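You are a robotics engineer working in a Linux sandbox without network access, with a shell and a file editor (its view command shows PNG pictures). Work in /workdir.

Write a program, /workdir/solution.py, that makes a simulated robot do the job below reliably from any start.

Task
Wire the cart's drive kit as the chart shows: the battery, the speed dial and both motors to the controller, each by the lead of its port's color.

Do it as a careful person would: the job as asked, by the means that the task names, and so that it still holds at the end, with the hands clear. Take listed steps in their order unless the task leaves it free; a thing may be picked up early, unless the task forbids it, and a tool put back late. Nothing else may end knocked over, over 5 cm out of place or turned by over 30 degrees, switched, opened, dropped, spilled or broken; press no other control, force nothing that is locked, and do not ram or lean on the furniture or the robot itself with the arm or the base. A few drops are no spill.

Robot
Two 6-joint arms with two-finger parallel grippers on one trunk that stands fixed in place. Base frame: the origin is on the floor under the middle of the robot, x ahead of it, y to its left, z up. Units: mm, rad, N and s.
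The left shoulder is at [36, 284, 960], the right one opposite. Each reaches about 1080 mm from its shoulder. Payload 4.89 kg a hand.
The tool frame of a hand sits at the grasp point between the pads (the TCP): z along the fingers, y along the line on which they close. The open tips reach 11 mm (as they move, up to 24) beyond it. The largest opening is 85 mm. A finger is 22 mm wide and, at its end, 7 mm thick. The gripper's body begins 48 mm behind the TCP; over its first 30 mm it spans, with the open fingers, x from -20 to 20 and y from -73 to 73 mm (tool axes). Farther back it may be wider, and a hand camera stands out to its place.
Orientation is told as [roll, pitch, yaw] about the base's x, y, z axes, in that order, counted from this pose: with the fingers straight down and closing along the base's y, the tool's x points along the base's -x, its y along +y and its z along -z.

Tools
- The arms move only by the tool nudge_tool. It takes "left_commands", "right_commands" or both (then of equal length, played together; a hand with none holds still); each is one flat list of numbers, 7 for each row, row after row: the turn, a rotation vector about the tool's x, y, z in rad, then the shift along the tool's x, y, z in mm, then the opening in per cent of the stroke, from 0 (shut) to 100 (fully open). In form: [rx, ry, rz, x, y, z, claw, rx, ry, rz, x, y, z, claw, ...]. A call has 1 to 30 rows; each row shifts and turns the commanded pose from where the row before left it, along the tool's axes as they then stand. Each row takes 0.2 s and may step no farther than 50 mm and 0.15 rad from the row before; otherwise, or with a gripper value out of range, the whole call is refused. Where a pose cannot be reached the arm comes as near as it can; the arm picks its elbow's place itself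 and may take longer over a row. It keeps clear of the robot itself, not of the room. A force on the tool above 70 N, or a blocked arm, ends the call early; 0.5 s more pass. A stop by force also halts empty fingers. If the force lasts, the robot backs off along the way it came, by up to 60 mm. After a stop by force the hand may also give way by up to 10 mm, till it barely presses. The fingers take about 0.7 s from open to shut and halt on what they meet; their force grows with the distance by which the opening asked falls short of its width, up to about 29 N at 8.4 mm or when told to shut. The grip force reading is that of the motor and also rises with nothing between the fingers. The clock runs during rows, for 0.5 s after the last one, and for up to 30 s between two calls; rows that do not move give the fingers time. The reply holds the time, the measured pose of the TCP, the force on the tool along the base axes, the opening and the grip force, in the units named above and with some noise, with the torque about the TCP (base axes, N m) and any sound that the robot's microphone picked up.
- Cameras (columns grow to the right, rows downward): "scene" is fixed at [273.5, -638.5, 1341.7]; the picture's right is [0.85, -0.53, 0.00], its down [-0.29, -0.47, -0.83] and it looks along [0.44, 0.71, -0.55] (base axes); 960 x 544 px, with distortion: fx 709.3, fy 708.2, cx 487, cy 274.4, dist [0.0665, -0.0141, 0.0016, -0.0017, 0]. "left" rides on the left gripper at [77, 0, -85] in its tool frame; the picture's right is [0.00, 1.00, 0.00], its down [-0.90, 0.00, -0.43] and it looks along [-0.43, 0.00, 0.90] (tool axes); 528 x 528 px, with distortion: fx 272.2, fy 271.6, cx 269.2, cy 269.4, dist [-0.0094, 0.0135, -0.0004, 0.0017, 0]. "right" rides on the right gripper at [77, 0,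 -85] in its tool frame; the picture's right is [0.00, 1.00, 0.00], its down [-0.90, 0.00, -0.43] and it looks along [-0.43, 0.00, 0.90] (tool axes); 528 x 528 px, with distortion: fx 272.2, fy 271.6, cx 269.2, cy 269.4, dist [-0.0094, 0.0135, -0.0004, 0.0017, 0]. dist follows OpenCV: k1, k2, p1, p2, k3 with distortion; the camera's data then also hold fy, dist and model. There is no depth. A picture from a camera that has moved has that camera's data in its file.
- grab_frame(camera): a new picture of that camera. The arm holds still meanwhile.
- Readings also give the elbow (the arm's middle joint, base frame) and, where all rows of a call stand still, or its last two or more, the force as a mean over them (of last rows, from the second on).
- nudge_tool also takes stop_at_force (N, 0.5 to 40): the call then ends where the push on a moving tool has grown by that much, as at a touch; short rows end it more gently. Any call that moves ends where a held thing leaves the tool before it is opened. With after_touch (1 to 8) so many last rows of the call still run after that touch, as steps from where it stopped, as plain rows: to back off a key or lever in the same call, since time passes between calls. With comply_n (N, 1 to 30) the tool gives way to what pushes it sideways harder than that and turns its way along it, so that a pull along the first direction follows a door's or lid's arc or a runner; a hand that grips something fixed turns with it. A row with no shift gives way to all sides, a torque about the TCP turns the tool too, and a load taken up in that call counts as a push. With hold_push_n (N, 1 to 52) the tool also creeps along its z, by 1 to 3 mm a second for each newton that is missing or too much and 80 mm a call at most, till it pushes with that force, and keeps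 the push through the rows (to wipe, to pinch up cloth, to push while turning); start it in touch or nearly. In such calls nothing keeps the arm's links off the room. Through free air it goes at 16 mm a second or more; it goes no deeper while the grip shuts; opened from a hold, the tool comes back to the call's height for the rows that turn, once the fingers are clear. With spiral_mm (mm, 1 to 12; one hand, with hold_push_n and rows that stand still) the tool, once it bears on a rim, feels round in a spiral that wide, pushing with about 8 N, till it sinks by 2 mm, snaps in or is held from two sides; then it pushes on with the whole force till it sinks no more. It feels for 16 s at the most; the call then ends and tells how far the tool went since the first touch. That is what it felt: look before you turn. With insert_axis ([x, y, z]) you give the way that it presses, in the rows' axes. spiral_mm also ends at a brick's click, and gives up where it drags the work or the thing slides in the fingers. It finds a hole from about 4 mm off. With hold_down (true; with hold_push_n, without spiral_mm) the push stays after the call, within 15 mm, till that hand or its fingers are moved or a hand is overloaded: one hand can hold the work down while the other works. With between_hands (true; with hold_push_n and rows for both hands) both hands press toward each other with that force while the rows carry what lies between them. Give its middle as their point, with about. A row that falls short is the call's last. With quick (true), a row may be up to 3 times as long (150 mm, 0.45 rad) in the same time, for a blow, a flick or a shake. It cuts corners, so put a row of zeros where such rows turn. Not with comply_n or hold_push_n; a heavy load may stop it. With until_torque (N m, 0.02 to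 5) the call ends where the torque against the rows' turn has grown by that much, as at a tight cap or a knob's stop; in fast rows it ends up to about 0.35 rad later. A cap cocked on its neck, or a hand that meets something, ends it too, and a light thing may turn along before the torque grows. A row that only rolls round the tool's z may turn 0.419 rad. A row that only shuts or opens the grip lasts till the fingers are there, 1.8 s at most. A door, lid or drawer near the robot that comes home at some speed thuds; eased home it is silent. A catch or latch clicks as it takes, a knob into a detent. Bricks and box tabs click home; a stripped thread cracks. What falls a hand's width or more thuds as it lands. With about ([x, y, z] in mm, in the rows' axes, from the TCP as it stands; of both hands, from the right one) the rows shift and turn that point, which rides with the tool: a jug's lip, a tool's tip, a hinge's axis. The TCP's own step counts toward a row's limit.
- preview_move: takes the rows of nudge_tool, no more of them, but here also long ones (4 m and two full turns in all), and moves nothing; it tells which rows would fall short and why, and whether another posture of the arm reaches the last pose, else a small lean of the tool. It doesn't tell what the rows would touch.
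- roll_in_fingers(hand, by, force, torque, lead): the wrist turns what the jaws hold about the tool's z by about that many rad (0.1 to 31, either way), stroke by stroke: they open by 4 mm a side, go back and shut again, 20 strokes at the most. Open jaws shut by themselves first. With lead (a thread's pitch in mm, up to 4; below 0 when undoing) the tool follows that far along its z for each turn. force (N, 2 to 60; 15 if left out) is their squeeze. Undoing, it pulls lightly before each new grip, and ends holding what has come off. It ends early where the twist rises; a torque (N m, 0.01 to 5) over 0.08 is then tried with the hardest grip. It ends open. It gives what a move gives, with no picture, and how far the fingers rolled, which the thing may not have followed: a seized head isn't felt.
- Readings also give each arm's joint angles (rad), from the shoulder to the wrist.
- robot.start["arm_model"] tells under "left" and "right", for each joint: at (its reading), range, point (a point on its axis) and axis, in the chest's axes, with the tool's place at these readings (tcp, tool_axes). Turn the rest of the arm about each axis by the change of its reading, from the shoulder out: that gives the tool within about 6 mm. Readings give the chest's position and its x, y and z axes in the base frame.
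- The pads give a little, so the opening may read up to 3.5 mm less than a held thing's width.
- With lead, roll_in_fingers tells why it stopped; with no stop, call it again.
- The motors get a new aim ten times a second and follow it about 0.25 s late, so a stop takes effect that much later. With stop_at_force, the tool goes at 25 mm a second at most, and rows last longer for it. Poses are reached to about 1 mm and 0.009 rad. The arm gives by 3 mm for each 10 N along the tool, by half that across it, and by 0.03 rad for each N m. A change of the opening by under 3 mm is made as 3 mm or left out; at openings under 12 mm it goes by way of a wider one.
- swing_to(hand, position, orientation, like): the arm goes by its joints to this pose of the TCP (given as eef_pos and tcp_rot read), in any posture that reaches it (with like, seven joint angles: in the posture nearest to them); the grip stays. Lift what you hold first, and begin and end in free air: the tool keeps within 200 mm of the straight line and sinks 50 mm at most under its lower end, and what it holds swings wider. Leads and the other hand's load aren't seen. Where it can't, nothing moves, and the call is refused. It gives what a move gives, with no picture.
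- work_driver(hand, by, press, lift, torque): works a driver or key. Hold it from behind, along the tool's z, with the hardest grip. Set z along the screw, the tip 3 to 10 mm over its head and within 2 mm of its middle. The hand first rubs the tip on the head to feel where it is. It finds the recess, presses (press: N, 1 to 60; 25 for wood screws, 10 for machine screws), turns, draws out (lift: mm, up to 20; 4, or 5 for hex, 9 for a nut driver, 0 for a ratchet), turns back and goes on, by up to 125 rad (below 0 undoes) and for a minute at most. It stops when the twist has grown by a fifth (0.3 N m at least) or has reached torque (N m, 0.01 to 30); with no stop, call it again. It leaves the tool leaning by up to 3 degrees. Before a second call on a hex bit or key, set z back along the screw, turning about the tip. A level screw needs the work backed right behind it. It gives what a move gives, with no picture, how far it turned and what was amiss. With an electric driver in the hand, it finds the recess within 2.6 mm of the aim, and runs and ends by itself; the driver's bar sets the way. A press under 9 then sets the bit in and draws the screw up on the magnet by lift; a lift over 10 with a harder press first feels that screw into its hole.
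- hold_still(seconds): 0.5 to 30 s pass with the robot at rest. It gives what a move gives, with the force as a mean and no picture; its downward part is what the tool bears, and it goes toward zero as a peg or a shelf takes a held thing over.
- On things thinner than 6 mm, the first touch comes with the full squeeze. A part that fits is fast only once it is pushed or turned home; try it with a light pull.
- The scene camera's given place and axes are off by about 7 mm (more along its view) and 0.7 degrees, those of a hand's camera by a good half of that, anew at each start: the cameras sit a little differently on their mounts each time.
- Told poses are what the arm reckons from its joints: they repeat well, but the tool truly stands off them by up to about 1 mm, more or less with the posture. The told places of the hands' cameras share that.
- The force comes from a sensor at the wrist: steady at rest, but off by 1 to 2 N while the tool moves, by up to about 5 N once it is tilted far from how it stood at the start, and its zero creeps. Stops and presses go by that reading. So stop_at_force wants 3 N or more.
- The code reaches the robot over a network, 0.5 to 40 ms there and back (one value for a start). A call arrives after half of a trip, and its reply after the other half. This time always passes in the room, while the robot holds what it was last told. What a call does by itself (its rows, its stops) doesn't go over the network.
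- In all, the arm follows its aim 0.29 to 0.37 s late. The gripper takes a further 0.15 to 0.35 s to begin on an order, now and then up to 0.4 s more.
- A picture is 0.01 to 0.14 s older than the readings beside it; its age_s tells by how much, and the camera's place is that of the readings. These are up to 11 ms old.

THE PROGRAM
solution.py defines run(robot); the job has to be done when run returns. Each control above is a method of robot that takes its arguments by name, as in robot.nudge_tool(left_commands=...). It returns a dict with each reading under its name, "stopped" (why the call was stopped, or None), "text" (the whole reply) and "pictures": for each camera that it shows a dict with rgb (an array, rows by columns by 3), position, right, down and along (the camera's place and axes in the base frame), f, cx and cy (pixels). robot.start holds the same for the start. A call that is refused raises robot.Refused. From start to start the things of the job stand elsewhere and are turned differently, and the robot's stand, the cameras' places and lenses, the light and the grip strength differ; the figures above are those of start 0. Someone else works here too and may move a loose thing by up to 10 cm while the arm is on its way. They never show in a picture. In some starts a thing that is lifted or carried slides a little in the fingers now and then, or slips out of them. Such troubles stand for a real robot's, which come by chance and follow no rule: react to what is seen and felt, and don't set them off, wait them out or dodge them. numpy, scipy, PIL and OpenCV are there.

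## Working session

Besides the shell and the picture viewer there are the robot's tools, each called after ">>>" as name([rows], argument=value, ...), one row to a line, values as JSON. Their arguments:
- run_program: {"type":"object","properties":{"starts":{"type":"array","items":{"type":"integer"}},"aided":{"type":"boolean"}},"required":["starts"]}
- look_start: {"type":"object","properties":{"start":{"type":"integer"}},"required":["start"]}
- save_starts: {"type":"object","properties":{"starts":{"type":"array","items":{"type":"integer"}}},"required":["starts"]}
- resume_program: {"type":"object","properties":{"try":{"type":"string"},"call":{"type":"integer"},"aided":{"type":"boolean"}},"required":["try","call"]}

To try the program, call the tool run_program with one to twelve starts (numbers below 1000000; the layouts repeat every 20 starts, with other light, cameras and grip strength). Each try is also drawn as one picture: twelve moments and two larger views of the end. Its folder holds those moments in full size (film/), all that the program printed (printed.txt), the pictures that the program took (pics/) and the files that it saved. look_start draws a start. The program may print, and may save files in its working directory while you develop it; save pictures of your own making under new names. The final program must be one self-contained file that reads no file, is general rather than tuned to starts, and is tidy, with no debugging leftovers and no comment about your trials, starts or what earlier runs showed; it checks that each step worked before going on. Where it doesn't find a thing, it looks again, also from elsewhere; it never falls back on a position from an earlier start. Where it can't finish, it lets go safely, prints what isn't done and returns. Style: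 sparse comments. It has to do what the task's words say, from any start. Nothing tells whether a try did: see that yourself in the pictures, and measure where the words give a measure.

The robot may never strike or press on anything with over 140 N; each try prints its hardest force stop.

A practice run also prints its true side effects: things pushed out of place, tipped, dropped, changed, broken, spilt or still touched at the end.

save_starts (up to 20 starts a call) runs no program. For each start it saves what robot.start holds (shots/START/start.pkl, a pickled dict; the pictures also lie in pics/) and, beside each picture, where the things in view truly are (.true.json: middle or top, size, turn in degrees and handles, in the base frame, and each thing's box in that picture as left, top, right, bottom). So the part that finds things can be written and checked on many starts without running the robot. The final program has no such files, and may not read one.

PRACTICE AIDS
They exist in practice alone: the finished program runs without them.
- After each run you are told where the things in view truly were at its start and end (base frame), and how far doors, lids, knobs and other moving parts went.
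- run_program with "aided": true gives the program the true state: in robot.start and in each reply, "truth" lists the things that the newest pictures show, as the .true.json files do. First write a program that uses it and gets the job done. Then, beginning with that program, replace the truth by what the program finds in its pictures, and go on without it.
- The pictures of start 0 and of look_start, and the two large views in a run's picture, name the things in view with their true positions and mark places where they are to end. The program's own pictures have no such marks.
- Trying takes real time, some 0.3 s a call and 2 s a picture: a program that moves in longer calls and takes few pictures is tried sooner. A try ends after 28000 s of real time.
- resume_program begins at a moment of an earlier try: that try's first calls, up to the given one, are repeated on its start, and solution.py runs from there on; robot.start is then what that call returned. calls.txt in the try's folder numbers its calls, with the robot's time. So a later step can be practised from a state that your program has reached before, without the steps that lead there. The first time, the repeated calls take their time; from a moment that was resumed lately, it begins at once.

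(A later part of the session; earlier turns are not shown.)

View /workdir/v/a.jpg

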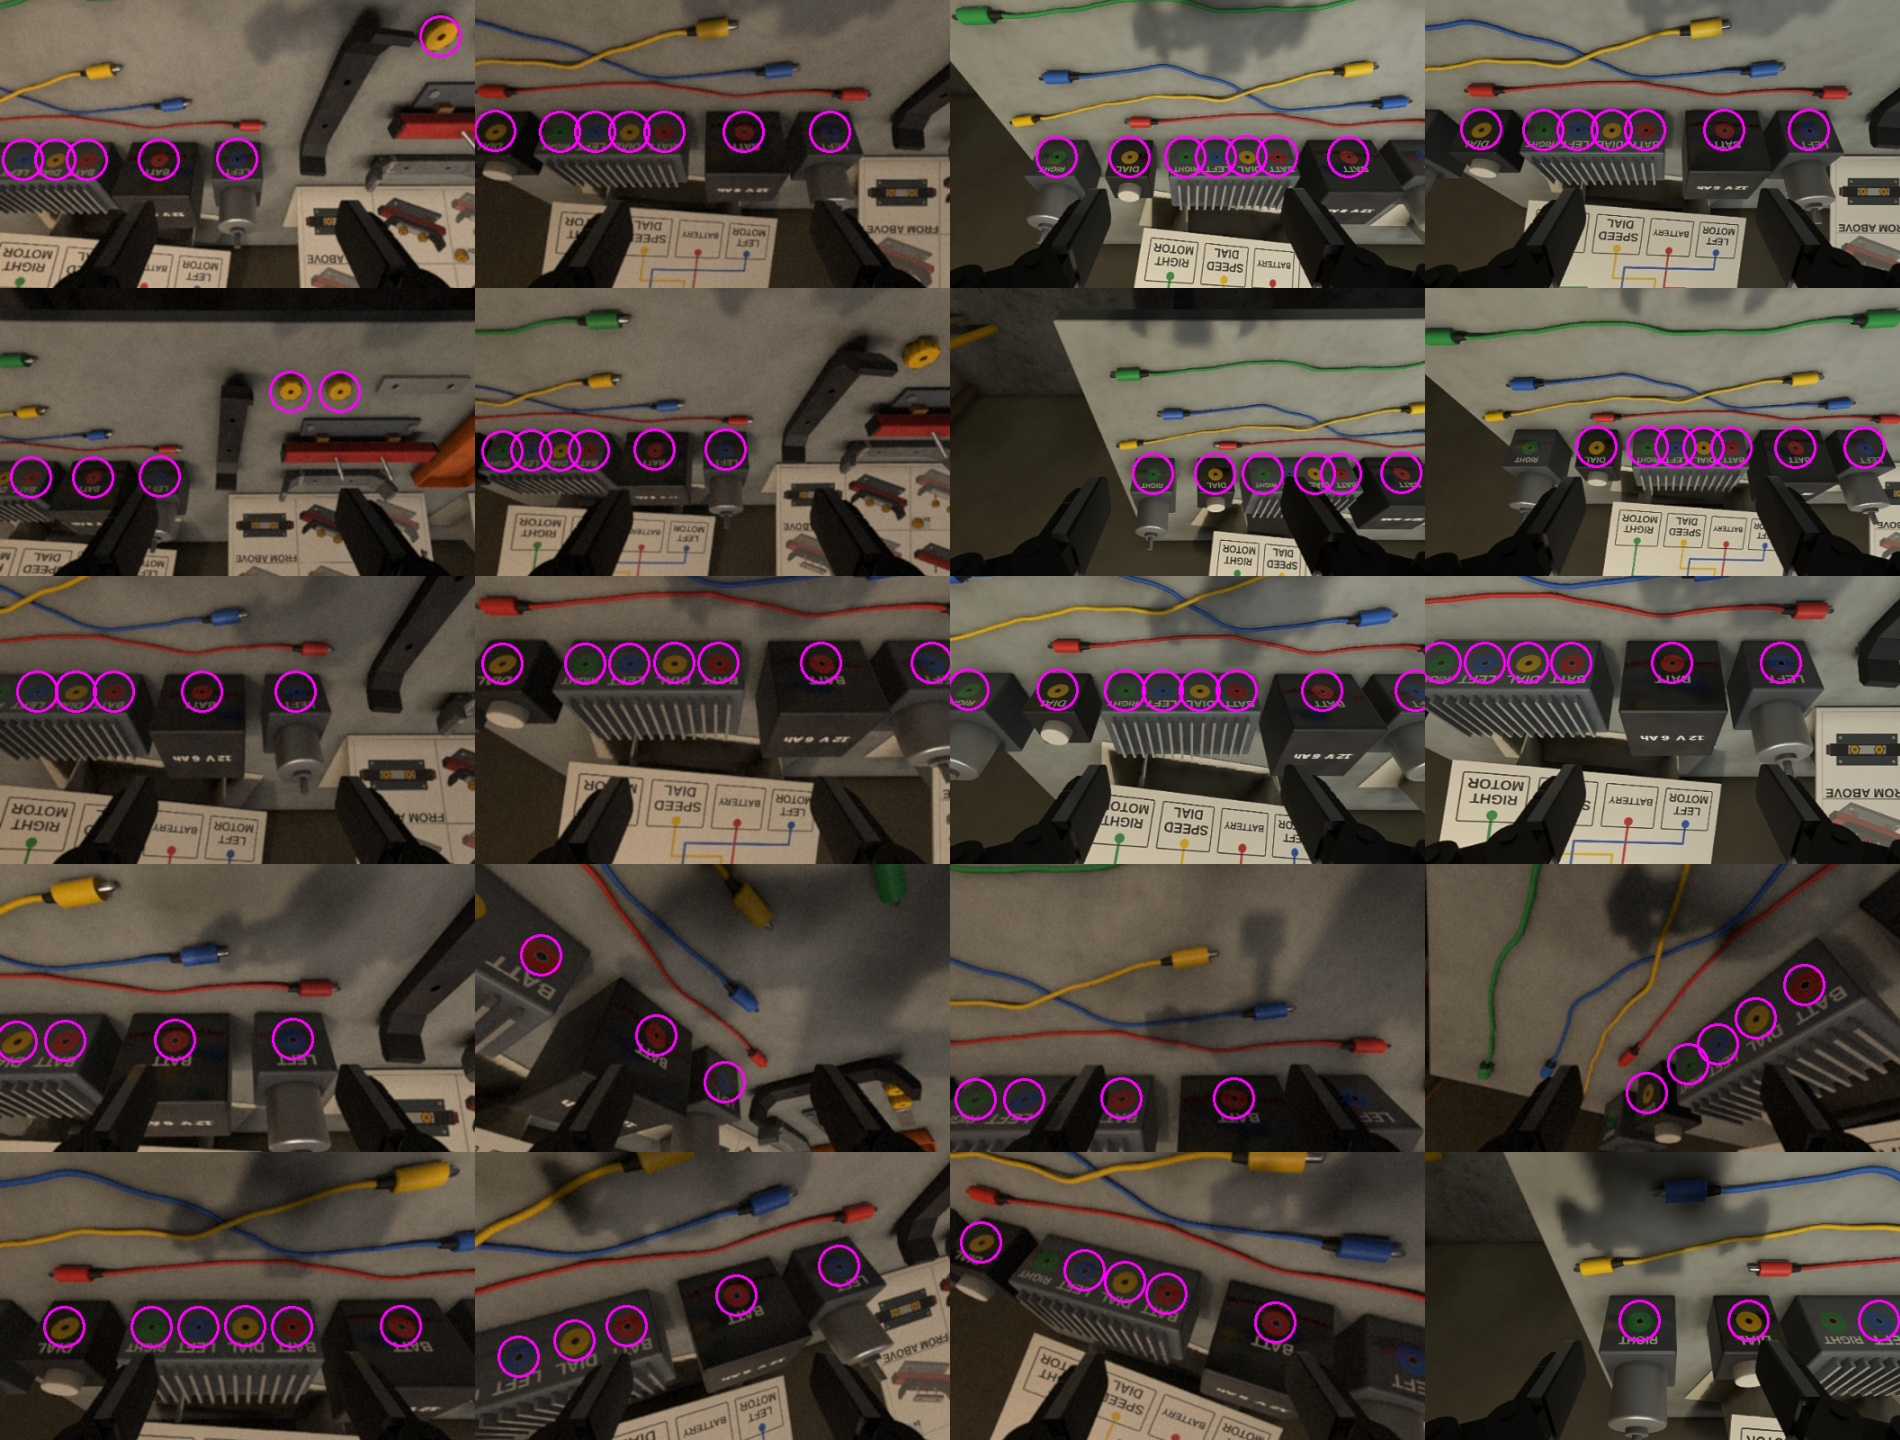

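```bash
cd /workdir && ls && ls src dev runs && cat src/a_base.py
```

```text
dev
pics
runs
shots
solution.py
src
start0
v
dev:
base.py
discs.py
io_.py
mont.py
plugs.py
t1.py
zoom.py

runs:
002_start0
003_start0
004_start0
005_start0
006_start0
007_start0
007_start2
007_start6
008_start13
008_start14
008_start18
008_start5
008_start6
008_start8

src:
a_base.py
b_plugs.py
"""Wire the drive kit: every lead joins the two ports of its colour.

Lengths are in mm, angles in rad, forces in N, places in the base frame.
"""
from dataclasses import dataclass, replace

import cv2
import numpy as np
from scipy import ndimage
from scipy.optimize import least_squares
from scipy.spatial.transform import Rotation

# Battery, speed dial, left motor, right motor.
HUES = {"red": 1.0, "yellow": 46.0, "blue": 222.0, "green": 133.0}

BARREL_R, BARREL_HALF = 7.0, 14.0
PIN, BOOT, CORD_R = 10.0, 10.0, 2.0
LEAD_LENGTH = 380.0
DISC_R, PORT_HEIGHT = 12.0, 35.0

STROKE, TIP = 85.0, 23.5
UP = np.array([0.0, 0.0, 1.0])
deg = np.radians


def unit(v):
    return v / np.linalg.norm(v)


def wrap(angle):
    return (angle + np.pi) % (2 * np.pi) - np.pi


def direction(yaw, pitch=0.0):
    return np.array([np.cos(yaw) * np.cos(pitch), np.sin(yaw) * np.cos(pitch), np.sin(pitch)])


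def tool_axes(yaw, tilt=0.0, roll=0.0):
    """Fingers down, tipped forward by tilt, then rolled about the level heading yaw."""
    return Rotation.from_euler("yxz", [-tilt, roll, yaw]).as_matrix() @ np.diag([-1.0, 1.0, -1.0])


# ---------------------------------------------------------------- pictures

class Shot:
    """A hand camera's picture with its geometry and colour maps."""

    def __init__(self, picture, mount=np.zeros(6)):
        self.told_place = np.array(picture["position"], float)
        self.told_axes = np.column_stack([picture["right"], picture["down"], picture["along"]])
        self.matrix = np.array([[picture["f"], 0, picture["cx"]],
                                [0, picture.get("fy", picture["f"]), picture["cy"]], [0, 0, 1.0]])
        self.dist = np.array(picture.get("dist", np.zeros(5)), float)
        self.correct(mount)

        rgb = cv2.GaussianBlur(np.asarray(picture["rgb"], np.float32), (0, 0), 0.7)
        upper = rgb[:300:3, ::3].reshape(-1, 3)
        light = upper.sum(1)
        rgb /= np.median(upper[light >= np.percentile(light, 60)], axis=0).astype(np.float32)
        hue, _, self.value = cv2.split(cv2.cvtColor(rgb, cv2.COLOR_RGB2HSV))
        self.chroma = self.value - rgb.min(2)
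        strength = np.clip((self.chroma / (self.value + 0.05) - 0.17) / 0.24, 0, 1)
        self.cover = {}
        for colour, centre in HUES.items():
            off = np.abs((hue - centre + 180) % 360 - 180)
            self.cover[colour] = strength * np.clip((28 - off) / 10, 0, 1)

    def correct(self, mount):
        self.place = self.told_place + self.told_axes @ mount[:3]
        self.axes = self.told_axes @ Rotation.from_rotvec(mount[3:]).as_matrix()

    def project(self, points):
        q = (np.asarray(points, float) - self.place) @ self.axes
        depth = np.maximum(q[..., 2], 1.0)
        x, y = np.clip(q[..., 0] / depth, -2, 2), np.clip(q[..., 1] / depth, -2, 2)
        k1, k2, p1, p2, k3 = self.dist
        rr = x * x + y * y
        gain = 1 + rr * (k1 + rr * (k2 + rr * k3))
        u = x * gain + 2 * p1 * x * y + p2 * (rr + 2 * x * x)
        v = y * gain + 2 * p2 * x * y + p1 * (rr + 2 * y * y)
        return np.stack([u, v], -1) * np.diag(self.matrix)[:2] + self.matrix[:2, 2]

    def rays(self, pixels):
        """Directions through pixels, scaled to unit depth."""
        pixels = np.asarray(pixels, float)
        flat = cv2.undistortPoints(pixels.reshape(-1, 1, 2), self.matrix, self.dist).reshape(pixels.shape)
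        return flat @ self.axes[:, :2].T + self.axes[:, 2]

    def on_plane(self, pixels, point, normal):
        rays = self.rays(pixels)
        return self.place + rays * ((point - self.place) @ normal / (rays @ normal))[..., None]

    def sample(self, image, points):
        pixels = self.project(points)
        return ndimage.map_coordinates(image, [pixels[..., 1], pixels[..., 0]], order=1)

    def others(self, colour):
        return np.max([cover for name, cover in self.cover.items() if name != colour], axis=0)


def hole_centre(shot, ellipse):
    """Centre of the colourless spot inside a port's disc, or None if there is none."""
    (u, v), (a, b), angle = ellipse
    inner = np.zeros(shot.chroma.shape, np.uint8)
    cv2.ellipse(inner, ((u, v), (a * 0.65, b * 0.65), angle), 1, -1)
    rows, cols = np.nonzero(inner)
    if len(rows) < 12:
        return None
    chroma = shot.chroma[rows, cols]
    ring = np.percentile(chroma, 75)
    if np.percentile(chroma, 4) > 0.65 * ring:
        return None
    weight = np.clip(0.8 * ring - chroma, 0, None) ** 2
    return np.array([cols @ weight, rows @ weight]) / weight.sum()


def find_discs(shot):
    """Coloured discs with a hole, as (colour, pixel, rough place from the disc's size)."""
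    found = []
    for colour, cover in shot.cover.items():
        signal = shot.chroma * (cover > 0.3)
        peak = cv2.dilate(cv2.blur(signal, (3, 3)), np.ones((15, 15), np.uint8))
        mask = (signal > 0.5 * peak) & (signal > 0.03)
        for contour in cv2.findContours(mask.astype(np.uint8), cv2.RETR_LIST, cv2.CHAIN_APPROX_NONE)[0]:
            area = -cv2.contourArea(contour, oriented=True)
            if area < 70:
                continue
            ellipse = (u, v), (a, b), angle = cv2.fitEllipse(contour)
            if not 0.85 * area < np.pi * a * b / 4 < 1.15 * area or min(a, b) < 6:
                continue
            rim = (contour[:, 0] - (u, v)) @ Rotation.from_euler("z", angle, degrees=True).as_matrix()[:2, :2]
            misfit = (np.hypot(2 * rim[:, 0] / a, 2 * rim[:, 1] / b) - 1) * min(a, b) / 2
            if misfit.std() > 0.45 + 0.01 * min(a, b):
                continue
            pixel = hole_centre(shot, ellipse)
            if pixel is None or np.hypot(*(pixel - (u, v))) > 0.1 * max(a, b):
                continue
            ray = unit(shot.rays(pixel))
            spread = shot.rays(contour[:, 0])
            spread = spread / (spread @ ray)[:, None] - ray
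            radius = np.sqrt(2 * np.linalg.eigvalsh(np.cov(spread.T))[-1]) + 0.4 / shot.matrix[0, 0]
            found.append((colour, pixel, shot.place + ray * DISC_R / radius))
    return found


# ---------------------------------------------------------------- arms

class Hand:
    """One arm with its gripper and camera. Keeps track of the commanded pose."""

    def __init__(self, robot, side):
        self.robot, self.side = robot, side
        self.sign = 1.0 if side == "left" else -1.0
        self.base = np.array(robot.start["arm_model"][side]["point"][0], float) + robot.start["chest position"]
        self.mount = np.zeros(6)
        self.heard = ""
        self.read(robot.start)
        self.aim, self.aim_axes, self.opening = self.place, self.axes, min(self.gap, STROKE)

    def read(self, reply):
        self.place = np.array(reply[self.side + "_eef_pos"], float)
        turn = Rotation.from_euler("xyz", reply[self.side + "_tcp_rot"])
        self.axes = turn.as_matrix() @ np.diag([-1.0, 1.0, -1.0])
        self.force = np.array(reply[self.side + "_ft_force"], float)
        self.gap = float(reply[self.side + "_finger_gap"])

    def send(self, rows, **options):
        """Plays rows; returns why they were stopped, or None."""
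        claw = float(np.clip(100 * self.opening / STROKE, 0, 100))
        flat = [float(x) for row in rows for x in (*row, claw)]
        reply = self.robot.nudge_tool(**{self.side + "_commands": flat}, **options)
        self.read(reply)
        self.heard += "".join(line + "\n" for line in reply["text"].splitlines() if line.startswith("heard"))
        if reply["stopped"]:
            self.aim, self.aim_axes = self.place, self.axes
        return reply["stopped"]

    def move(self, *poses, step=45.0, turn=0.14, guard=None):
        """Goes through (place, axes) poses in straight lines; False if it was stopped."""
        rows = []
        place, axes = self.aim, self.aim_axes
        for goal, goal_axes in poses:
            shift = np.asarray(goal, float) - place
            spin = Rotation.from_matrix(axes.T @ goal_axes).as_rotvec()
            count = int(max(1, np.ceil(np.linalg.norm(shift) / step), np.ceil(np.linalg.norm(spin) / turn)))
            for _ in range(count):
                row = (*(spin / count), *(axes.T @ shift / count))
                place, axes = place + shift / count, axes @ Rotation.from_rotvec(spin / count).as_matrix()
                rows.append((row, place, axes))
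        options = {"stop_at_force": guard} if guard else {}
        for first in range(0, len(rows), 30):
            part = rows[first:first + 30]
            if self.send([row for row, _, _ in part], **options):
                return False
            _, self.aim, self.aim_axes = part[-1]
        return True

    def shift(self, by, **options):
        return self.move((self.aim + by, self.aim_axes), **options)

    def arrive(self, *poses, within=1.2, **options):
        """A move through free air that is corrected by the measured pose."""
        if not self.move(*poses, **options):
            return False
        goal, goal_axes = poses[-1]
        for _ in range(2):
            slant = Rotation.from_matrix(self.axes.T @ goal_axes).magnitude()
            if np.linalg.norm(self.place - goal) < within and slant < 0.015:
                break
            self.aim, self.aim_axes = self.place, self.axes
            if not self.move(poses[-1], **options):
                return False
        self.aim, self.aim_axes = (self.aim, self.aim_axes) if self.near(goal) else (self.place, self.axes)
        return self.near(goal)

    def near(self, goal):
        return np.linalg.norm(self.place - goal) < 4

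    def grip(self, opening):
        self.opening = opening
        self.send([(0.0,) * 6])

    def look(self):
        return Shot(self.robot.grab_frame(camera=self.side)["pictures"][self.side], self.mount)

    def reaches(self, place, axes):
        wrist = place - 242 * axes[:, 2]
        return np.linalg.norm(wrist - self.base) < 885 and self.sign * wrist[1] > -260

    def park(self):
        self.arrive((np.array([480.0, 470 * self.sign, 1020.0]), tool_axes(0)), within=4)


# ---------------------------------------------------------------- ports

@dataclass
class Kit:
    ports: dict  # colour -> its two ports, the right one first
    inward: np.ndarray
    middle: np.ndarray
    table: float

    @property
    def yaw(self):
        return np.arctan2(self.inward[1], self.inward[0])

    @property
    def along(self):
        return np.cross(UP, self.inward)

    def at(self, ahead, left, height):
        """A place told from the middle of the units' fronts, on the bench."""
        return np.array([*self.middle[:2], self.table + height]) + ahead * self.inward + left * self.along

    def local(self, points):
        return (points - self.at(0, 0, 0)) @ np.column_stack([self.inward, self.along, UP])

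    @property
    def span(self):
        lefts = [self.local(port)[1] for pair in self.ports.values() for port in pair]
        return min(lefts), max(lefts)


def meet(sights):
    """The point nearest to the rays of (shot, pixel) sights."""
    left, right = np.zeros((3, 3)), np.zeros(3)
    for shot, pixel in sights:
        ray = unit(shot.rays(pixel))
        across = np.eye(3) - np.outer(ray, ray)
        left += across
        right += across @ shot.place
    return np.linalg.lstsq(left, right, rcond=None)[0]


def group_discs(views):
    """Sights of the same disc, gathered over (hand, shot, discs) views."""
    groups = []
    for hand, shot, discs in views:
        for colour, pixel, rough in discs:
            for group in groups:
                if group["colour"] == colour and np.linalg.norm(np.median(group["rough"], axis=0) - rough) < 45:
                    break
            else:
                group = {"colour": colour, "rough": [], "sights": []}
                groups.append(group)
            group["rough"].append(rough)
            group["sights"].append((hand, shot, pixel))
    groups = [group for group in groups if len(group["sights"]) >= 2]
    for group in groups:
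        group["place"] = meet([sight[1:] for sight in group["sights"]])
    return groups


def port_row(groups):
    """The largest set of discs that stand in one level line."""
    best = []
    for i, a in enumerate(groups):
        for b in groups[:i]:
            line = unit((b["place"] - a["place"]) * (1, 1, 0) + 1e-6)
            row = [g for g in groups if np.linalg.norm(np.cross(g["place"] - a["place"], line)) < 15]
            best = max(best, row, key=len)
    return best


def adjust(hands, row):
    """Refines the cameras' mounts and the ports' places together."""
    def misses(x):
        mounts = dict(zip(hands, x[:12].reshape(2, 6)))
        out = [mount / (4, 4, 4, 0.007, 0.007, 0.007) * 0.5 for mount in mounts.values()]
        for group, place in zip(row, x[12:].reshape(-1, 3)):
            for hand, shot, pixel in group["sights"]:
                shot.correct(mounts[hand])
                out.append((shot.project(place) - pixel) * np.linalg.norm(place - shot.place) / shot.matrix[0, 0])
        return np.concatenate(out)

    start = np.concatenate([hand.mount for hand in hands] + [group["place"] for group in row])
    fit = least_squares(misses, start, loss="soft_l1", f_scale=0.6, x_scale="jac")
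    misses(fit.x)
    for hand, mount in zip(hands, fit.x[:12].reshape(2, 6)):
        hand.mount = mount
    for group, place in zip(row, fit.x[12:].reshape(-1, 3)):
        group["place"] = place
    return fit.fun[12:]


def make_kit(row):
    places = np.array([group["place"] for group in row])
    middle = places.mean(0)
    line = np.linalg.svd((places - middle)[:, :2])[2][0]
    inward = np.array([line[1], -line[0], 0.0]) * np.sign(line[1])
    ports = {colour: sorted((g["place"] for g in row if g["colour"] == colour), key=lambda p: p[1])
             for colour in HUES}
    return Kit(ports, inward, middle, middle[2] - PORT_HEIGHT)


def survey(hands):
    """Finds the ports, and calibrates both hand cameras on them from several sides."""
    views = []

    def look_from(hand, place, axes):
        hand.arrive((np.array(place, float), axes), within=4)
        shot = hand.look()
        views.append((hand, shot, find_discs(shot)))

    for hand in hands:
        hand.opening = STROKE
        hand.park()
    for ahead, aside in ((620, 170), (540, 300), (700, 100)):
        for hand in hands:
            look_from(hand, (ahead, hand.sign * aside, 950), tool_axes(0, deg(25)))
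            look_from(hand, (ahead + 20, hand.sign * (aside - 150), 930), tool_axes(0, deg(35)))
            hand.park()
        row = port_row(group_discs(views))
        if len(row) >= 5:
            break
    else:
        return None

    for back in (0, 40, 80):
        for hand in hands:
            kit = make_kit(row)
            for left, yaw, tilt, roll in ((230, 0, 25, 0), (140, 55, 22, 0), (130, 0, 0, 0), (20, -55, 22, 0),
                                          (20, 0, 25, 0), (120, 0, 35, 18), (120, 0, 35, -18)):
                axes = tool_axes(kit.yaw + deg(yaw) * hand.sign, deg(tilt), deg(roll))
                look_from(hand, kit.at(-85 - back, hand.sign * left, 125), axes)
            hand.park()
            row = port_row(group_discs(views))
        adjust(hands, row)
        row = port_row(row)
        kit = make_kit(row)
        if all(len(pair) == 2 for pair in kit.ports.values()):
            return kit
    return None
```

```bash
cd /workdir && cat src/b_plugs.py && cat dev/t1.py && cat dev/plugs.py && cat dev/io_.py dev/mont.py dev/zoom.py dev/discs.py
```

```text
# ---------------------------------------------------------------- plugs

@dataclass
class Plug:
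    colour: str
    centre: np.ndarray
    axis: np.ndarray  # from the cord to the pin

    @property
    def yaw(self):
        return np.arctan2(self.axis[1], self.axis[0])

    @property
    def pitch(self):
        return np.arcsin(np.clip(self.axis[2], -1, 1))

    @property
    def axes(self):
        side = unit(np.cross(UP, self.axis) + 1e-9)
        return np.column_stack([self.axis, side, np.cross(self.axis, side)])

    def at(self, ahead, left=0.0, up=0.0):
        return self.centre + np.stack(np.broadcast_arrays(ahead, left, up), -1) @ self.axes.T

    def moved(self, x):
        """Shifted along its own axes by x[:3], its pin swung left and up by x[3:5]."""
        return Plug(self.colour, self.at(*x[:3]), unit(self.axes @ (1.0, x[3], x[4])))

    def carried(self, before, after):
        """Where it is once the hand that holds it has gone from one pose to another."""
        turn = after[1] @ before[1].T
        return Plug(self.colour, after[0] + turn @ (self.centre - before[0]), turn @ self.axis)


def outside(shot, plug, pixels, rear, front, radius):
    """Signed distance in pixels from the outline of a cylinder on the plug's axis."""
    angle = np.linspace(0, 2 * np.pi, 28, endpoint=False)
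    rims = plug.at(np.array([[rear], [front]]), radius * np.cos(angle), radius * np.sin(angle))
    points = shot.project(rims.reshape(-1, 3))
    hull = points[cv2.convexHull(points.astype(np.float32), returnPoints=False)[:, 0]]
    edges = np.roll(hull, -1, 0) - hull
    normals = edges[:, ::-1] * (1, -1) / (np.linalg.norm(edges, axis=1, keepdims=True) + 1e-9)
    return (pixels @ normals.T - (hull * normals).sum(1)).max(1)


def window(shot, point, reach):
    """The pixels within reach (mm) of where a point shows."""
    u, v = shot.project(point)
    size = min(reach * shot.matrix[0, 0] / max((point - shot.place) @ shot.axes[:, 2], 1.0), 120)
    height, width = shot.value.shape
    cols, rows = np.meshgrid(np.arange(max(u - size, 0), min(u + size, width - 1), dtype=int),
                             np.arange(max(v - size, 0), min(v + size, height - 1), dtype=int))
    return np.column_stack([cols.ravel(), rows.ravel()])


def fit_plug(shots, guess, doubt, rounds=3):
    """Fits the barrel's outline to pictures. Returns the plug and how well it overlaps there (0 to 1)."""
    x, overlap = np.zeros(6), 0.0
    doubt = np.array([*doubt, 0.7])
    hidden = [cv2.dilate(shot.others(guess.colour), np.ones((3, 3), np.uint8)) > 0.4 for shot in shots]

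    def drawn(x, shot, pixels, soft):
        edge = outside(shot, guess.moved(x), pixels, -BARREL_HALF, BARREL_HALF, BARREL_R) - x[5]
        return 0.5 - 0.5 * np.tanh(edge / soft)

    for soft in np.geomspace(2.0, 0.8, rounds):
        plug, samples = guess.moved(x), []
        for shot, blocked in zip(shots, hidden):
            pixels = window(shot, plug.centre, 28)
            if len(pixels) < 100:
                return guess, 0.0
            keep = outside(shot, plug, pixels, -BARREL_HALF, BARREL_HALF, BARREL_R) < 2 + 3 * soft
            keep &= outside(shot, plug, pixels, -BARREL_HALF - 25, -BARREL_HALF, 4.0) > 0.5
            keep &= ~blocked[pixels[:, 1], pixels[:, 0]]
            pixels = pixels[keep]
            samples.append((shot, pixels, shot.cover[guess.colour][pixels[:, 1], pixels[:, 0]]))

        def misses(x):
            return np.concatenate([drawn(x, shot, pixels, soft) - seen for shot, pixels, seen in samples] + [x / doubt])

        x = least_squares(misses, x, x_scale=doubt, max_nfev=20, ftol=1e-4, xtol=1e-4).x
        overlap = min(np.minimum(drawn(x, shot, pixels, soft), seen).sum()
                      / (np.maximum(drawn(x, shot, pixels, soft), seen).sum() + 1) for shot, pixels, seen in samples)
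    return guess.moved(x), overlap


def cord_end_score(shot, plug):
    """How much the plug's rear looks like the cord's end: a dark boot, then the cord."""
    ahead, left = np.meshgrid(np.arange(-36.0, -26), np.arange(-7.0, 8))
    points = plug.at(ahead, left, -1.0)
    cord = np.maximum(shot.sample(shot.cover[plug.colour], points), 0.5 * shot.sample(shot.others(plug.colour), points))
    ahead, left = np.meshgrid(np.arange(-22.0, -17), np.arange(-2.0, 3))
    boot = np.median(shot.sample(shot.value, plug.at(ahead, left)))
    beside = np.median(shot.sample(shot.value, plug.at(ahead, 6 * left)))
    return cord.max(0).mean() + 0.7 * np.clip(1 - boot / (beside + 0.02), 0, 1)


def barrel_kernels():
    y, x = np.mgrid[-28:29, -28:29]
    for angle in np.linspace(0, np.pi, 18, endpoint=False):
        ahead = np.abs(x * np.cos(angle) + y * np.sin(angle))
        aside = np.abs(y * np.cos(angle) - x * np.sin(angle))
        core = (ahead <= 12) & (aside <= 5.5)
        sides = (ahead <= 12) & (aside >= 10.5) & (aside <= 14)
        ends = (ahead >= 20) & (ahead <= 24) & (aside <= 7)
        yield angle, (core / core.sum()).astype(np.float32), (sides / sides.sum() + ends / ends.sum()).astype(np.float32)


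class TopView:
    """A picture from above, laid out on the bench at 1 mm a cell, with the loose plugs in it."""

    def __init__(self, shot, kit):
        self.shot, self.kit = shot, kit
        nadir = kit.local(shot.place)
        self.corner = np.array([-300.0, round(nadir[1]) - 280.0])
        self.left, self.ahead = np.meshgrid(self.corner[1] + np.arange(560), self.corner[0] + np.arange(300))
        points = kit.at(0, 0, BARREL_R) + self.ahead[..., None] * kit.inward + self.left[..., None] * kit.along
        pixels = shot.project(points).astype(np.float32)
        self.seen = (pixels.min(-1) > 1) & (pixels.max(-1) < shot.value.shape[1] - 2)
        self.cover = {colour: cv2.remap(cover, pixels[..., 0], pixels[..., 1], cv2.INTER_LINEAR)
                      for colour, cover in shot.cover.items()}
        self.plugs = [plug for colour in HUES for plug in self.find(colour)]

    def cells(self, points):
        return np.moveaxis(self.kit.local(points)[..., :2] - self.corner, -1, 0)

    def read(self, layer, points):
        return ndimage.map_coordinates(layer, self.cells(points), order=0, mode="nearest")

    def find(self, colour):
        own = self.cover[colour]
        others = np.max([cover for name, cover in self.cover.items() if name != colour], axis=0)
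        between = cv2.morphologyEx(own, cv2.MORPH_CLOSE, np.ones((9, 9), np.uint8))
        filled = np.maximum(own, 0.8 * np.minimum(others, between))
        angles, scores = zip(*((angle, cv2.filter2D(filled, -1, core) - 0.6 * cv2.filter2D(own, -1, ring))
                               for angle, core, ring in barrel_kernels()))
        score, best = np.max(scores, axis=0), np.argmax(scores, axis=0)
        plugs = []
        for _ in range(6):
            cell = np.unravel_index(score.argmax(), score.shape)
            if score[cell] < 0.55:
                break
            score[np.hypot(self.ahead - self.ahead[cell], self.left - self.left[cell]) < 13] = 0
            centre = self.kit.at(self.ahead[cell], self.left[cell], BARREL_R)
            if any(np.linalg.norm(centre - plug.centre) < 13 for plug in plugs) or self.is_seated(colour, centre):
                continue
            axis = np.cos(angles[best[cell]]) * self.kit.along + np.sin(angles[best[cell]]) * self.kit.inward
            ways = [fit_plug([self.shot], Plug(colour, centre, way), (5, 5, 0.1, 0.3, 0.01), 2) for way in (axis, -axis)]
            ends = [cord_end_score(self.shot, plug) for plug, _ in ways]
            plug, overlap = ways[int(np.argmax(ends))]
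            if overlap > 0.7 and max(ends) > 0.6:
                plugs.append(plug)
        return plugs

    def is_seated(self, colour, centre):
        pixel = self.shot.project(centre)[None]
        return any(outside(self.shot, seated_plug(self.kit, colour, port), pixel, -BARREL_HALF, BARREL_HALF,
                           BARREL_R)[0] < 1 and filled_port(self.shot, self.kit, colour, port)
                   for port in self.kit.ports[colour])

    def distance_to(self, plug, rear, front):
        """Each cell's distance from a stretch of the plug's axis."""
        centre, axis = self.kit.local(plug.centre), self.kit.local(plug.centre + plug.axis)
        axis = unit((axis - centre)[:2])
        ahead, left = self.ahead - centre[0], self.left - centre[1]
        share = np.clip(ahead * axis[0] + left * axis[1], rear, front)
        return np.hypot(ahead - share * axis[0], left - share * axis[1])

    def heights(self, plug):
        """How high things other than the plug and the first bit of its cord stand on the bench."""
        body = self.distance_to(plug, -BARREL_HALF - BOOT, BARREL_HALF + PIN)
        heights = np.zeros(self.seen.shape, np.float32)
        for colour, cover in self.cover.items():
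            cord = cover > 0.45
            if colour == plug.colour:
                cord &= self.distance_to(plug, -BARREL_HALF - 35, BARREL_HALF) > BARREL_R + 3
            on_top = cord & (self.distance_to(plug, 4 - BARREL_HALF - BOOT, BARREL_HALF + PIN - 4) < 3)
            level = np.full(cord.shape, 2 * CORD_R)
            if on_top.sum() > 4:
                level = np.maximum(level, np.minimum(18, 24 - 0.5 * ndimage.distance_transform_edt(~on_top)))
            heights = np.maximum(heights, cord * level)
        for other in self.plugs:
            if np.linalg.norm(other.centre - plug.centre) > 5 or other.colour != plug.colour:
                heights[(self.distance_to(other, -BARREL_HALF - 25, 0) < 4) & (heights > 0)] = 9
                heights[self.distance_to(other, 2 - BARREL_HALF - BOOT, BARREL_HALF + PIN - 2) < 3.5] = 11
                heights[self.distance_to(other, 4 - BARREL_HALF, BARREL_HALF - 4) < BARREL_R] = 2 * BARREL_R
        heights[(body < BARREL_R) & (heights <= 2 * CORD_R)] = 0
        return cv2.dilate(heights.astype(np.float32), np.ones((3, 3), np.uint8))


def seated_plug(kit, colour, port):
    return Plug(colour, port - BARREL_HALF * kit.inward, kit.inward)


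def filled_port(shot, kit, colour, port):
    """Whether a barrel of the port's colour stands out of it. The picture is one from above."""
    ahead, left = np.meshgrid(np.arange(-11.0, 2), np.arange(-4.0, 5))
    points = seated_plug(kit, colour, port).at(ahead, left, 3.0)
    own, others = shot.sample(shot.cover[colour], points), shot.sample(shot.others(colour), points)
    return own.sum() > 0.8 * (1 - others).sum() and own.mean() > 0.3


def run(robot):
    hands=[Hand(robot,'left'),Hand(robot,'right')]
    global adjust
    adj=adjust
    def adjust(h,row):
        r=adj(h,row); print('rms',r.std().round(2),np.abs(r).max().round(2),[len(g['sights']) for g in row]); return r
    kit=survey(hands)
    print([(h.mount[:3].round(1),np.degrees(h.mount[3:]).round(2)) for h in hands], kit.inward.round(4), kit.table.round(1))
    print({c:np.round(p,1).tolist() for c,p in kit.ports.items()})
    for h in hands:
        h.arrive((kit.at(-50,h.sign*170,230),tool_axes(0))); h.look()
        h.park()
    import pickle; pickle.dump(([h.mount for h in hands],kit.__dict__),open('cal.pkl','wb'))
import sys,glob,pickle,json,time; sys.path[:0]=['dev']
exec(open('src/a_base.py').read()+open('src/b_plugs.py').read())
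from io_ import load
from mont import mont
ims=[]
for d in sys.argv[1:]:
    s=int(d.split('start')[1])%20
    T=[t for t in json.load(open(f'shots/{s}/pics/000_scene.true.json'))['things'] if 'plug' in t['name']]
    m,k=pickle.load(open(d+'/cal.pkl','rb')); kit=Kit(**k)
    for side,mm in zip(('left','right'),m):
        f=sorted(glob.glob(d+f'/pics/*{side}.png'))[-1]
        c=load(f);t0=time.time();sh=Shot(c,mm);tv=TopView(sh,kit);im=c['rgb'][...,::-1].copy()
        out=[]
        for p in tv.plugs:
            t=min((t for t in T if t['name'].startswith(p.colour)),key=lambda t:np.linalg.norm(p.centre-t['centre']))
            e=p.centre-t['centre']; out.append('%s %.1f %.1f %.1f'%(p.colour[0],e[0],e[1],(np.degrees(p.yaw)-t['yaw'])%180-90)+('' if p.axis[1]*(p.centre[1]+60)>0 else ' WRONG'))
            a,b=sh.project(np.array([p.centre,p.at(30.)])).astype(int); cv2.arrowedLine(im,tuple(a),tuple(b),(255,0,255),1)
        print(d,side,round(time.time()-t0,1),out)
        ims.append(im[:330])
mont(ims,'v/a.jpg',4,.9)
import json,cv2,numpy as np,glob
def load(f):
    c=json.load(open(f[:-4]+'.json'))
    for k in ('position','right','down','along','dist'): c[k]=np.array(c[k],float)
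    c['rgb']=cv2.imread(f)[...,::-1].copy(); return c
def K(c): return np.array([[c['f'],0,c['cx']],[0,c['fy'],c['cy']],[0,0,1]])
def ray(c,uv):
    n=cv2.undistortPoints(np.array(uv,float).reshape(-1,1,2),K(c),c['dist']).reshape(-1,2)
    return n[:,:1]*c['right']+n[:,1:]*c['down']+c['along']
def onplane(c,uv,ax,val):
    d=ray(c,uv); return c['position']+d*((val-c['position'][ax])/d[:,ax])[:,None]
def tri(obs):
    A=np.zeros((3,3));b=np.zeros(3)
    for c,uv in obs:
        d=ray(c,uv)[0];d/=np.linalg.norm(d);M=np.eye(3)-np.outer(d,d);A+=M;b+=M@c['position']
    return np.linalg.solve(A,b)
def proj(c,P):
    d=np.array(P,float).reshape(-1,3)-c['position']
    q=np.stack([d@c['right'],d@c['down'],d@c['along']],1)
    return cv2.projectPoints(q,np.zeros(3),np.zeros(3),K(c),c['dist'])[0].reshape(-1,2)
import cv2,sys,numpy as np
def mont(files,out,cols,scale=1.0):
    ims=[cv2.imread(f) if isinstance(f,str) else f for f in files]
    ims=[cv2.resize(i,None,fx=scale,fy=scale,interpolation=cv2.INTER_AREA if scale<1 else cv2.INTER_CUBIC) for i in ims]
    h=max(i.shape[0] for i in ims);w=max(i.shape[1] for i in ims)
    rows=(len(ims)+cols-1)//cols
    M=np.zeros((rows*h,cols*w,3),np.uint8)
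    for k,i in enumerate(ims):
        M[k//cols*h:k//cols*h+i.shape[0],k%cols*w:k%cols*w+i.shape[1]]=i
    cv2.imwrite(out,M)
if __name__=='__main__':
    mont(sys.argv[4:],sys.argv[1],int(sys.argv[2]),float(sys.argv[3]))
import cv2,sys,numpy as np
from mont import mont
out,cols,x0,y0,x1,y1,s,g=sys.argv[1],int(sys.argv[2]),*map(int,sys.argv[3:7]),float(sys.argv[7]),float(sys.argv[8])
ims=[np.clip((cv2.imread(f)[y0:y1,x0:x1]/255.)**g*255,0,255).astype('uint8') for f in sys.argv[9:]]
mont(ims,out,cols,s)
import sys,glob; sys.path[:0]=['src','dev']
from a_base import *
from io_ import load
from mont import mont
ims=[]
for f in sorted(glob.glob(sys.argv[1]+'/pics/*t.png'))[2:int(sys.argv[2])+2]:
    c=load(f);s=Shot(c);im=c['rgb'][...,::-1].copy()
    for col,px,r in find_discs(s): cv2.circle(im,tuple(px.astype(int)),22,(255,0,255),2)
    ims.append(im[100:420])
mont(ims,'v/a.jpg',4,.9)
```

View /workdir/start0/pics/000_scene.png

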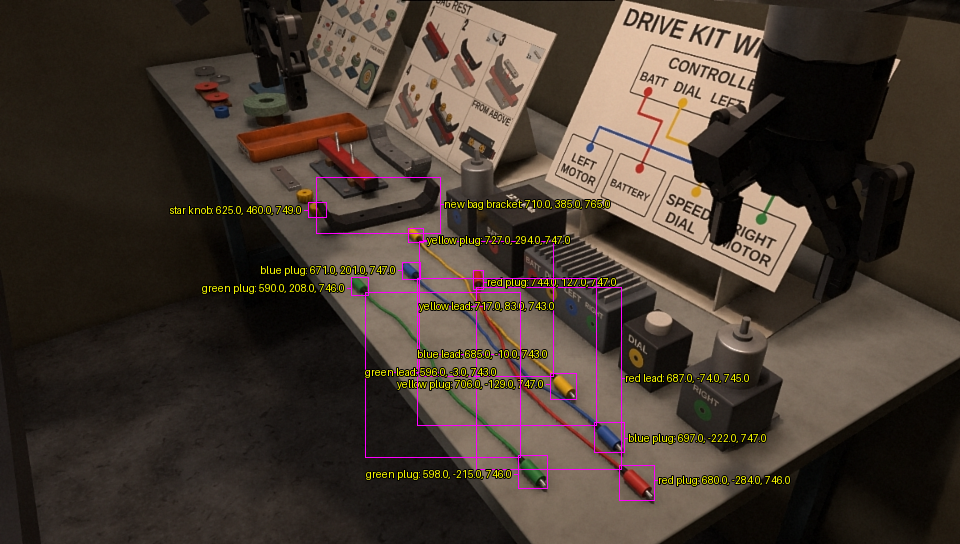

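```bash
cd /workdir && nproc && free -g | head -2 && python dev/plugs.py runs/007_start0 runs/007_start2 runs/008_start5 runs/008_start6 runs/008_start8 runs/008_start14 runs/008_start18 && cat shots/0/pics/000_scene.true.json | head -c 2500
```

```text
2
               total        used        free      shared  buff/cache   available
Mem:               3           0           3           0           0           3
runs/007_start0 left 4.9 ['r 1.0 1.6 -2.7', 'y 0.8 1.2 0.0', 'b 0.3 1.1 0.2', 'g 1.4 0.7 0.0']
runs/007_start0 right 5.1 ['r 0.8 0.3 -0.3', 'y 0.8 0.7 -0.1', 'y 30.8 -303.7 6.4 WRONG', 'b 0.7 1.0 -0.5', 'g 0.9 0.5 -0.1']
runs/007_start2 left 4.9 ['r -2.0 0.4 0.4', 'y -1.3 0.5 0.2', 'b -1.4 0.5 -0.2', 'g -0.5 0.2 0.5']
runs/007_start2 right 5.5 ['r -0.9 -0.7 0.8', 'y -0.2 -0.5 -2.4', 'y 10.1 -133.5 3.9 WRONG', 'b -1.2 -0.4 -0.4', 'g 0.4 -1.0 -0.1']
runs/008_start5 left 6.1 ['r -0.0 0.5 0.3', 'y -0.1 0.7 0.6', 'b -0.4 1.2 0.4', 'g 0.0 0.3 -0.0']
runs/008_start5 right 6.6 ['r 1.0 -0.2 -0.1', 'y 1.1 -1.4 0.8', 'y 65.2 -146.7 2.7 WRONG', 'y 66.6 -170.4 3.6', 'b 0.5 -0.2 0.2', 'g 0.4 -0.6 -0.3']
runs/008_start6 left 5.1 ['r -0.8 0.2 -0.3', 'y -0.7 -0.3 0.7', 'y 40.4 -164.6 -16.6 WRONG', 'b -0.5 0.7 0.2', 'g -0.7 0.5 0.1']
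runs/008_start6 right 6.2 ['r -1.7 -0.3 0.1', 'y -2.6 -0.3 0.4', 'y -10.9 -134.2 -6.9 WRONG', 'y -8.4 41.9 -1.5 WRONG', 'y -9.3 -160.6 -6.3', 'b -1.5 -1.1 1.2', 'g -1.3 -0.7 -0.3']
runs/008_start8 left 5.0 ['r -0.8 0.8 -0.2', 'y -0.3 0.3 -0.3', 'b -0.3 1.0 0.1', 'g 0.0 0.6 -0.0']
runs/008_start8 right 6.4 ['r 0.3 -1.0 -0.3', 'y 0.2 -0.6 0.2', 'y 93.2 -272.3 9.7 WRONG', 'b 1.0 -0.5 -0.2', 'g 0.7 -0.4 -0.3']
runs/008_start14 left 4.5 ['r 0.5 0.7 0.8', 'y 0.5 0.8 0.1', 'b 0.4 0.7 1.0', 'g 0.2 1.0 -0.7']
runs/008_start14 right 4.1 ['r 0.6 -0.2 -0.1', 'y 0.6 -0.6 -0.8', 'y 82.2 -272.7 3.9 WRONG', 'b 0.5 -0.5 -0.9', 'g -0.0 0.5 -0.0']
runs/008_start18 left 5.3 ['r -1.0 0.2 0.2', 'r 0.1 0.6 6.4', 'y -0.1 0.2 -5.2', 'b -0.1 -0.0 -0.1', 'g 0.5 0.1 0.7']
runs/008_start18 right 8.0 ['r 0.7 0.7 5.0', 'y 0.7 0.3 1.6', 'y -12.9 -139.2 4.3 WRONG', 'y -11.4 -164.6 4.4', 'y 17.2 -49.0 -3.0', 'b 1.4 0.2 -0.3', 'g 1.6 0.8 0.3']
{"time_s": 0.0, "things": [{"name": "red lead", "centre": [687.0, -74.0, 745.0], "corners": [[680.0, -263.0, 746.0], [734.0, 108.0, 747.0], [734.0, 108.0, 747.0], [680.0, -263.0, 746.0]], "top_z": 747.0, "box": [476, 287, 621, 469]}, {"name": "red plug", "centre": [744.0, 127.0, 747.0], "size": [14.0, 14.0, 48.0], "yaw": 155.0, "tilt": 89, "foot_top_z": [737.0, 757.0], "box": [473, 270, 483, 289]}, {"name": "red plug", "centre": [680.0, -284.0, 746.0], "size": [14.0, 14.0, 48.0], "yaw": 1.0, "tilt": 90, "foot_top_z": [737.0, 756.0], "box": [619, 465, 654, 500]}, {"name": "yellow lead", "centre": [717.0, 83.0, 743.0], "corners": [[708.0, -107.0, 747.0], [726.0, 272.0, 747.0], [726.0, 272.0, 747.0], [708.0, -107.0, 747.0]], "top_z": 747.0, "box": [419, 241, 553, 376]}, {"name": "yellow plug", "centre": [727.0, 294.0, 747.0], "size": [14.0, 14.0, 48.0], "yaw": -3.0, "tilt":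 90, "foot_top_z": [740.0, 754.0], "box": [408, 228, 423, 242]}, {"name": "yellow plug", "centre": [706.0, -129.0, 747.0], "size": [14.0, 14.0, 48.0], "yaw": -3.0, "tilt": 90, "foot_top_z": [740.0, 754.0], "box": [550, 373, 576, 399]}, {"name": "blue lead", "centre": [685.0, -10.0, 743.0], "corners": [[698.0, -200.0, 747.0], [698.0, -200.0, 747.0], [671.0, 179.0, 747.0], [671.0, 179.0, 747.0]], "top_z": 747.0, "box": [417, 278, 596, 425]}, {"name": "blue plug", "centre": [671.0, 201.0, 747.0], "size": [14.0, 14.0, 48.0], "yaw": 2.0, "tilt": 90, "foot_top_z": [740.0, 754.0], "box": [402, 262, 420, 279]}, {"name": "blue plug", "centre": [697.0, -222.0, 747.0], "size": [14.0, 14.0, 48.0], "yaw": -2.0, "tilt": 90, "foot_top_z": [740.0, 754.0], "box": [594, 422, 624, 452]}, {"name": "green lead", "centre": [596.0, -3.0, 743.0], "corners": [[597.0, -194.0, 746.0], [597.0, -194.0, 746.0], [590.0, 186.0, 746.0], [590.0, 186.0, 746.0]], "top_z": 746.0, "box": [365, 292, 520, 457]}, {"name": "green plug", "centre": [590.0, 208.0, 746.0], "size": [14.0, 14.0, 48.0], "yaw": 1.0, "tilt": 90, "foot_top_z": [737.0, 756.0], "box": [351, 277, 368, 295]}, {"name": "green plug", "centre": [598.0, -215.0, 746.0], "size": [14.0, 14.0, 48.0], "yaw": -179.0, "tilt": 90, "foot_top_z": [737.0, 756.0], "box": [518, 455, 547, 488]}, {"name": "new bag bracket", "centre": [710.0, 385.0, 765.0], "size": [208.0, 36.0, 50.0], "yaw": -6.0, "tilt": 0, "foot_top_z": [740.0, 790.0], "box": [316, 177, 440, 233]}, {"name": "star knob", "centre": [625.0, 460.0, 749.0], "size": [26.0, 26.0, 18.0], "yaw": -90.0, "tilt": 0, "foot_t
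```

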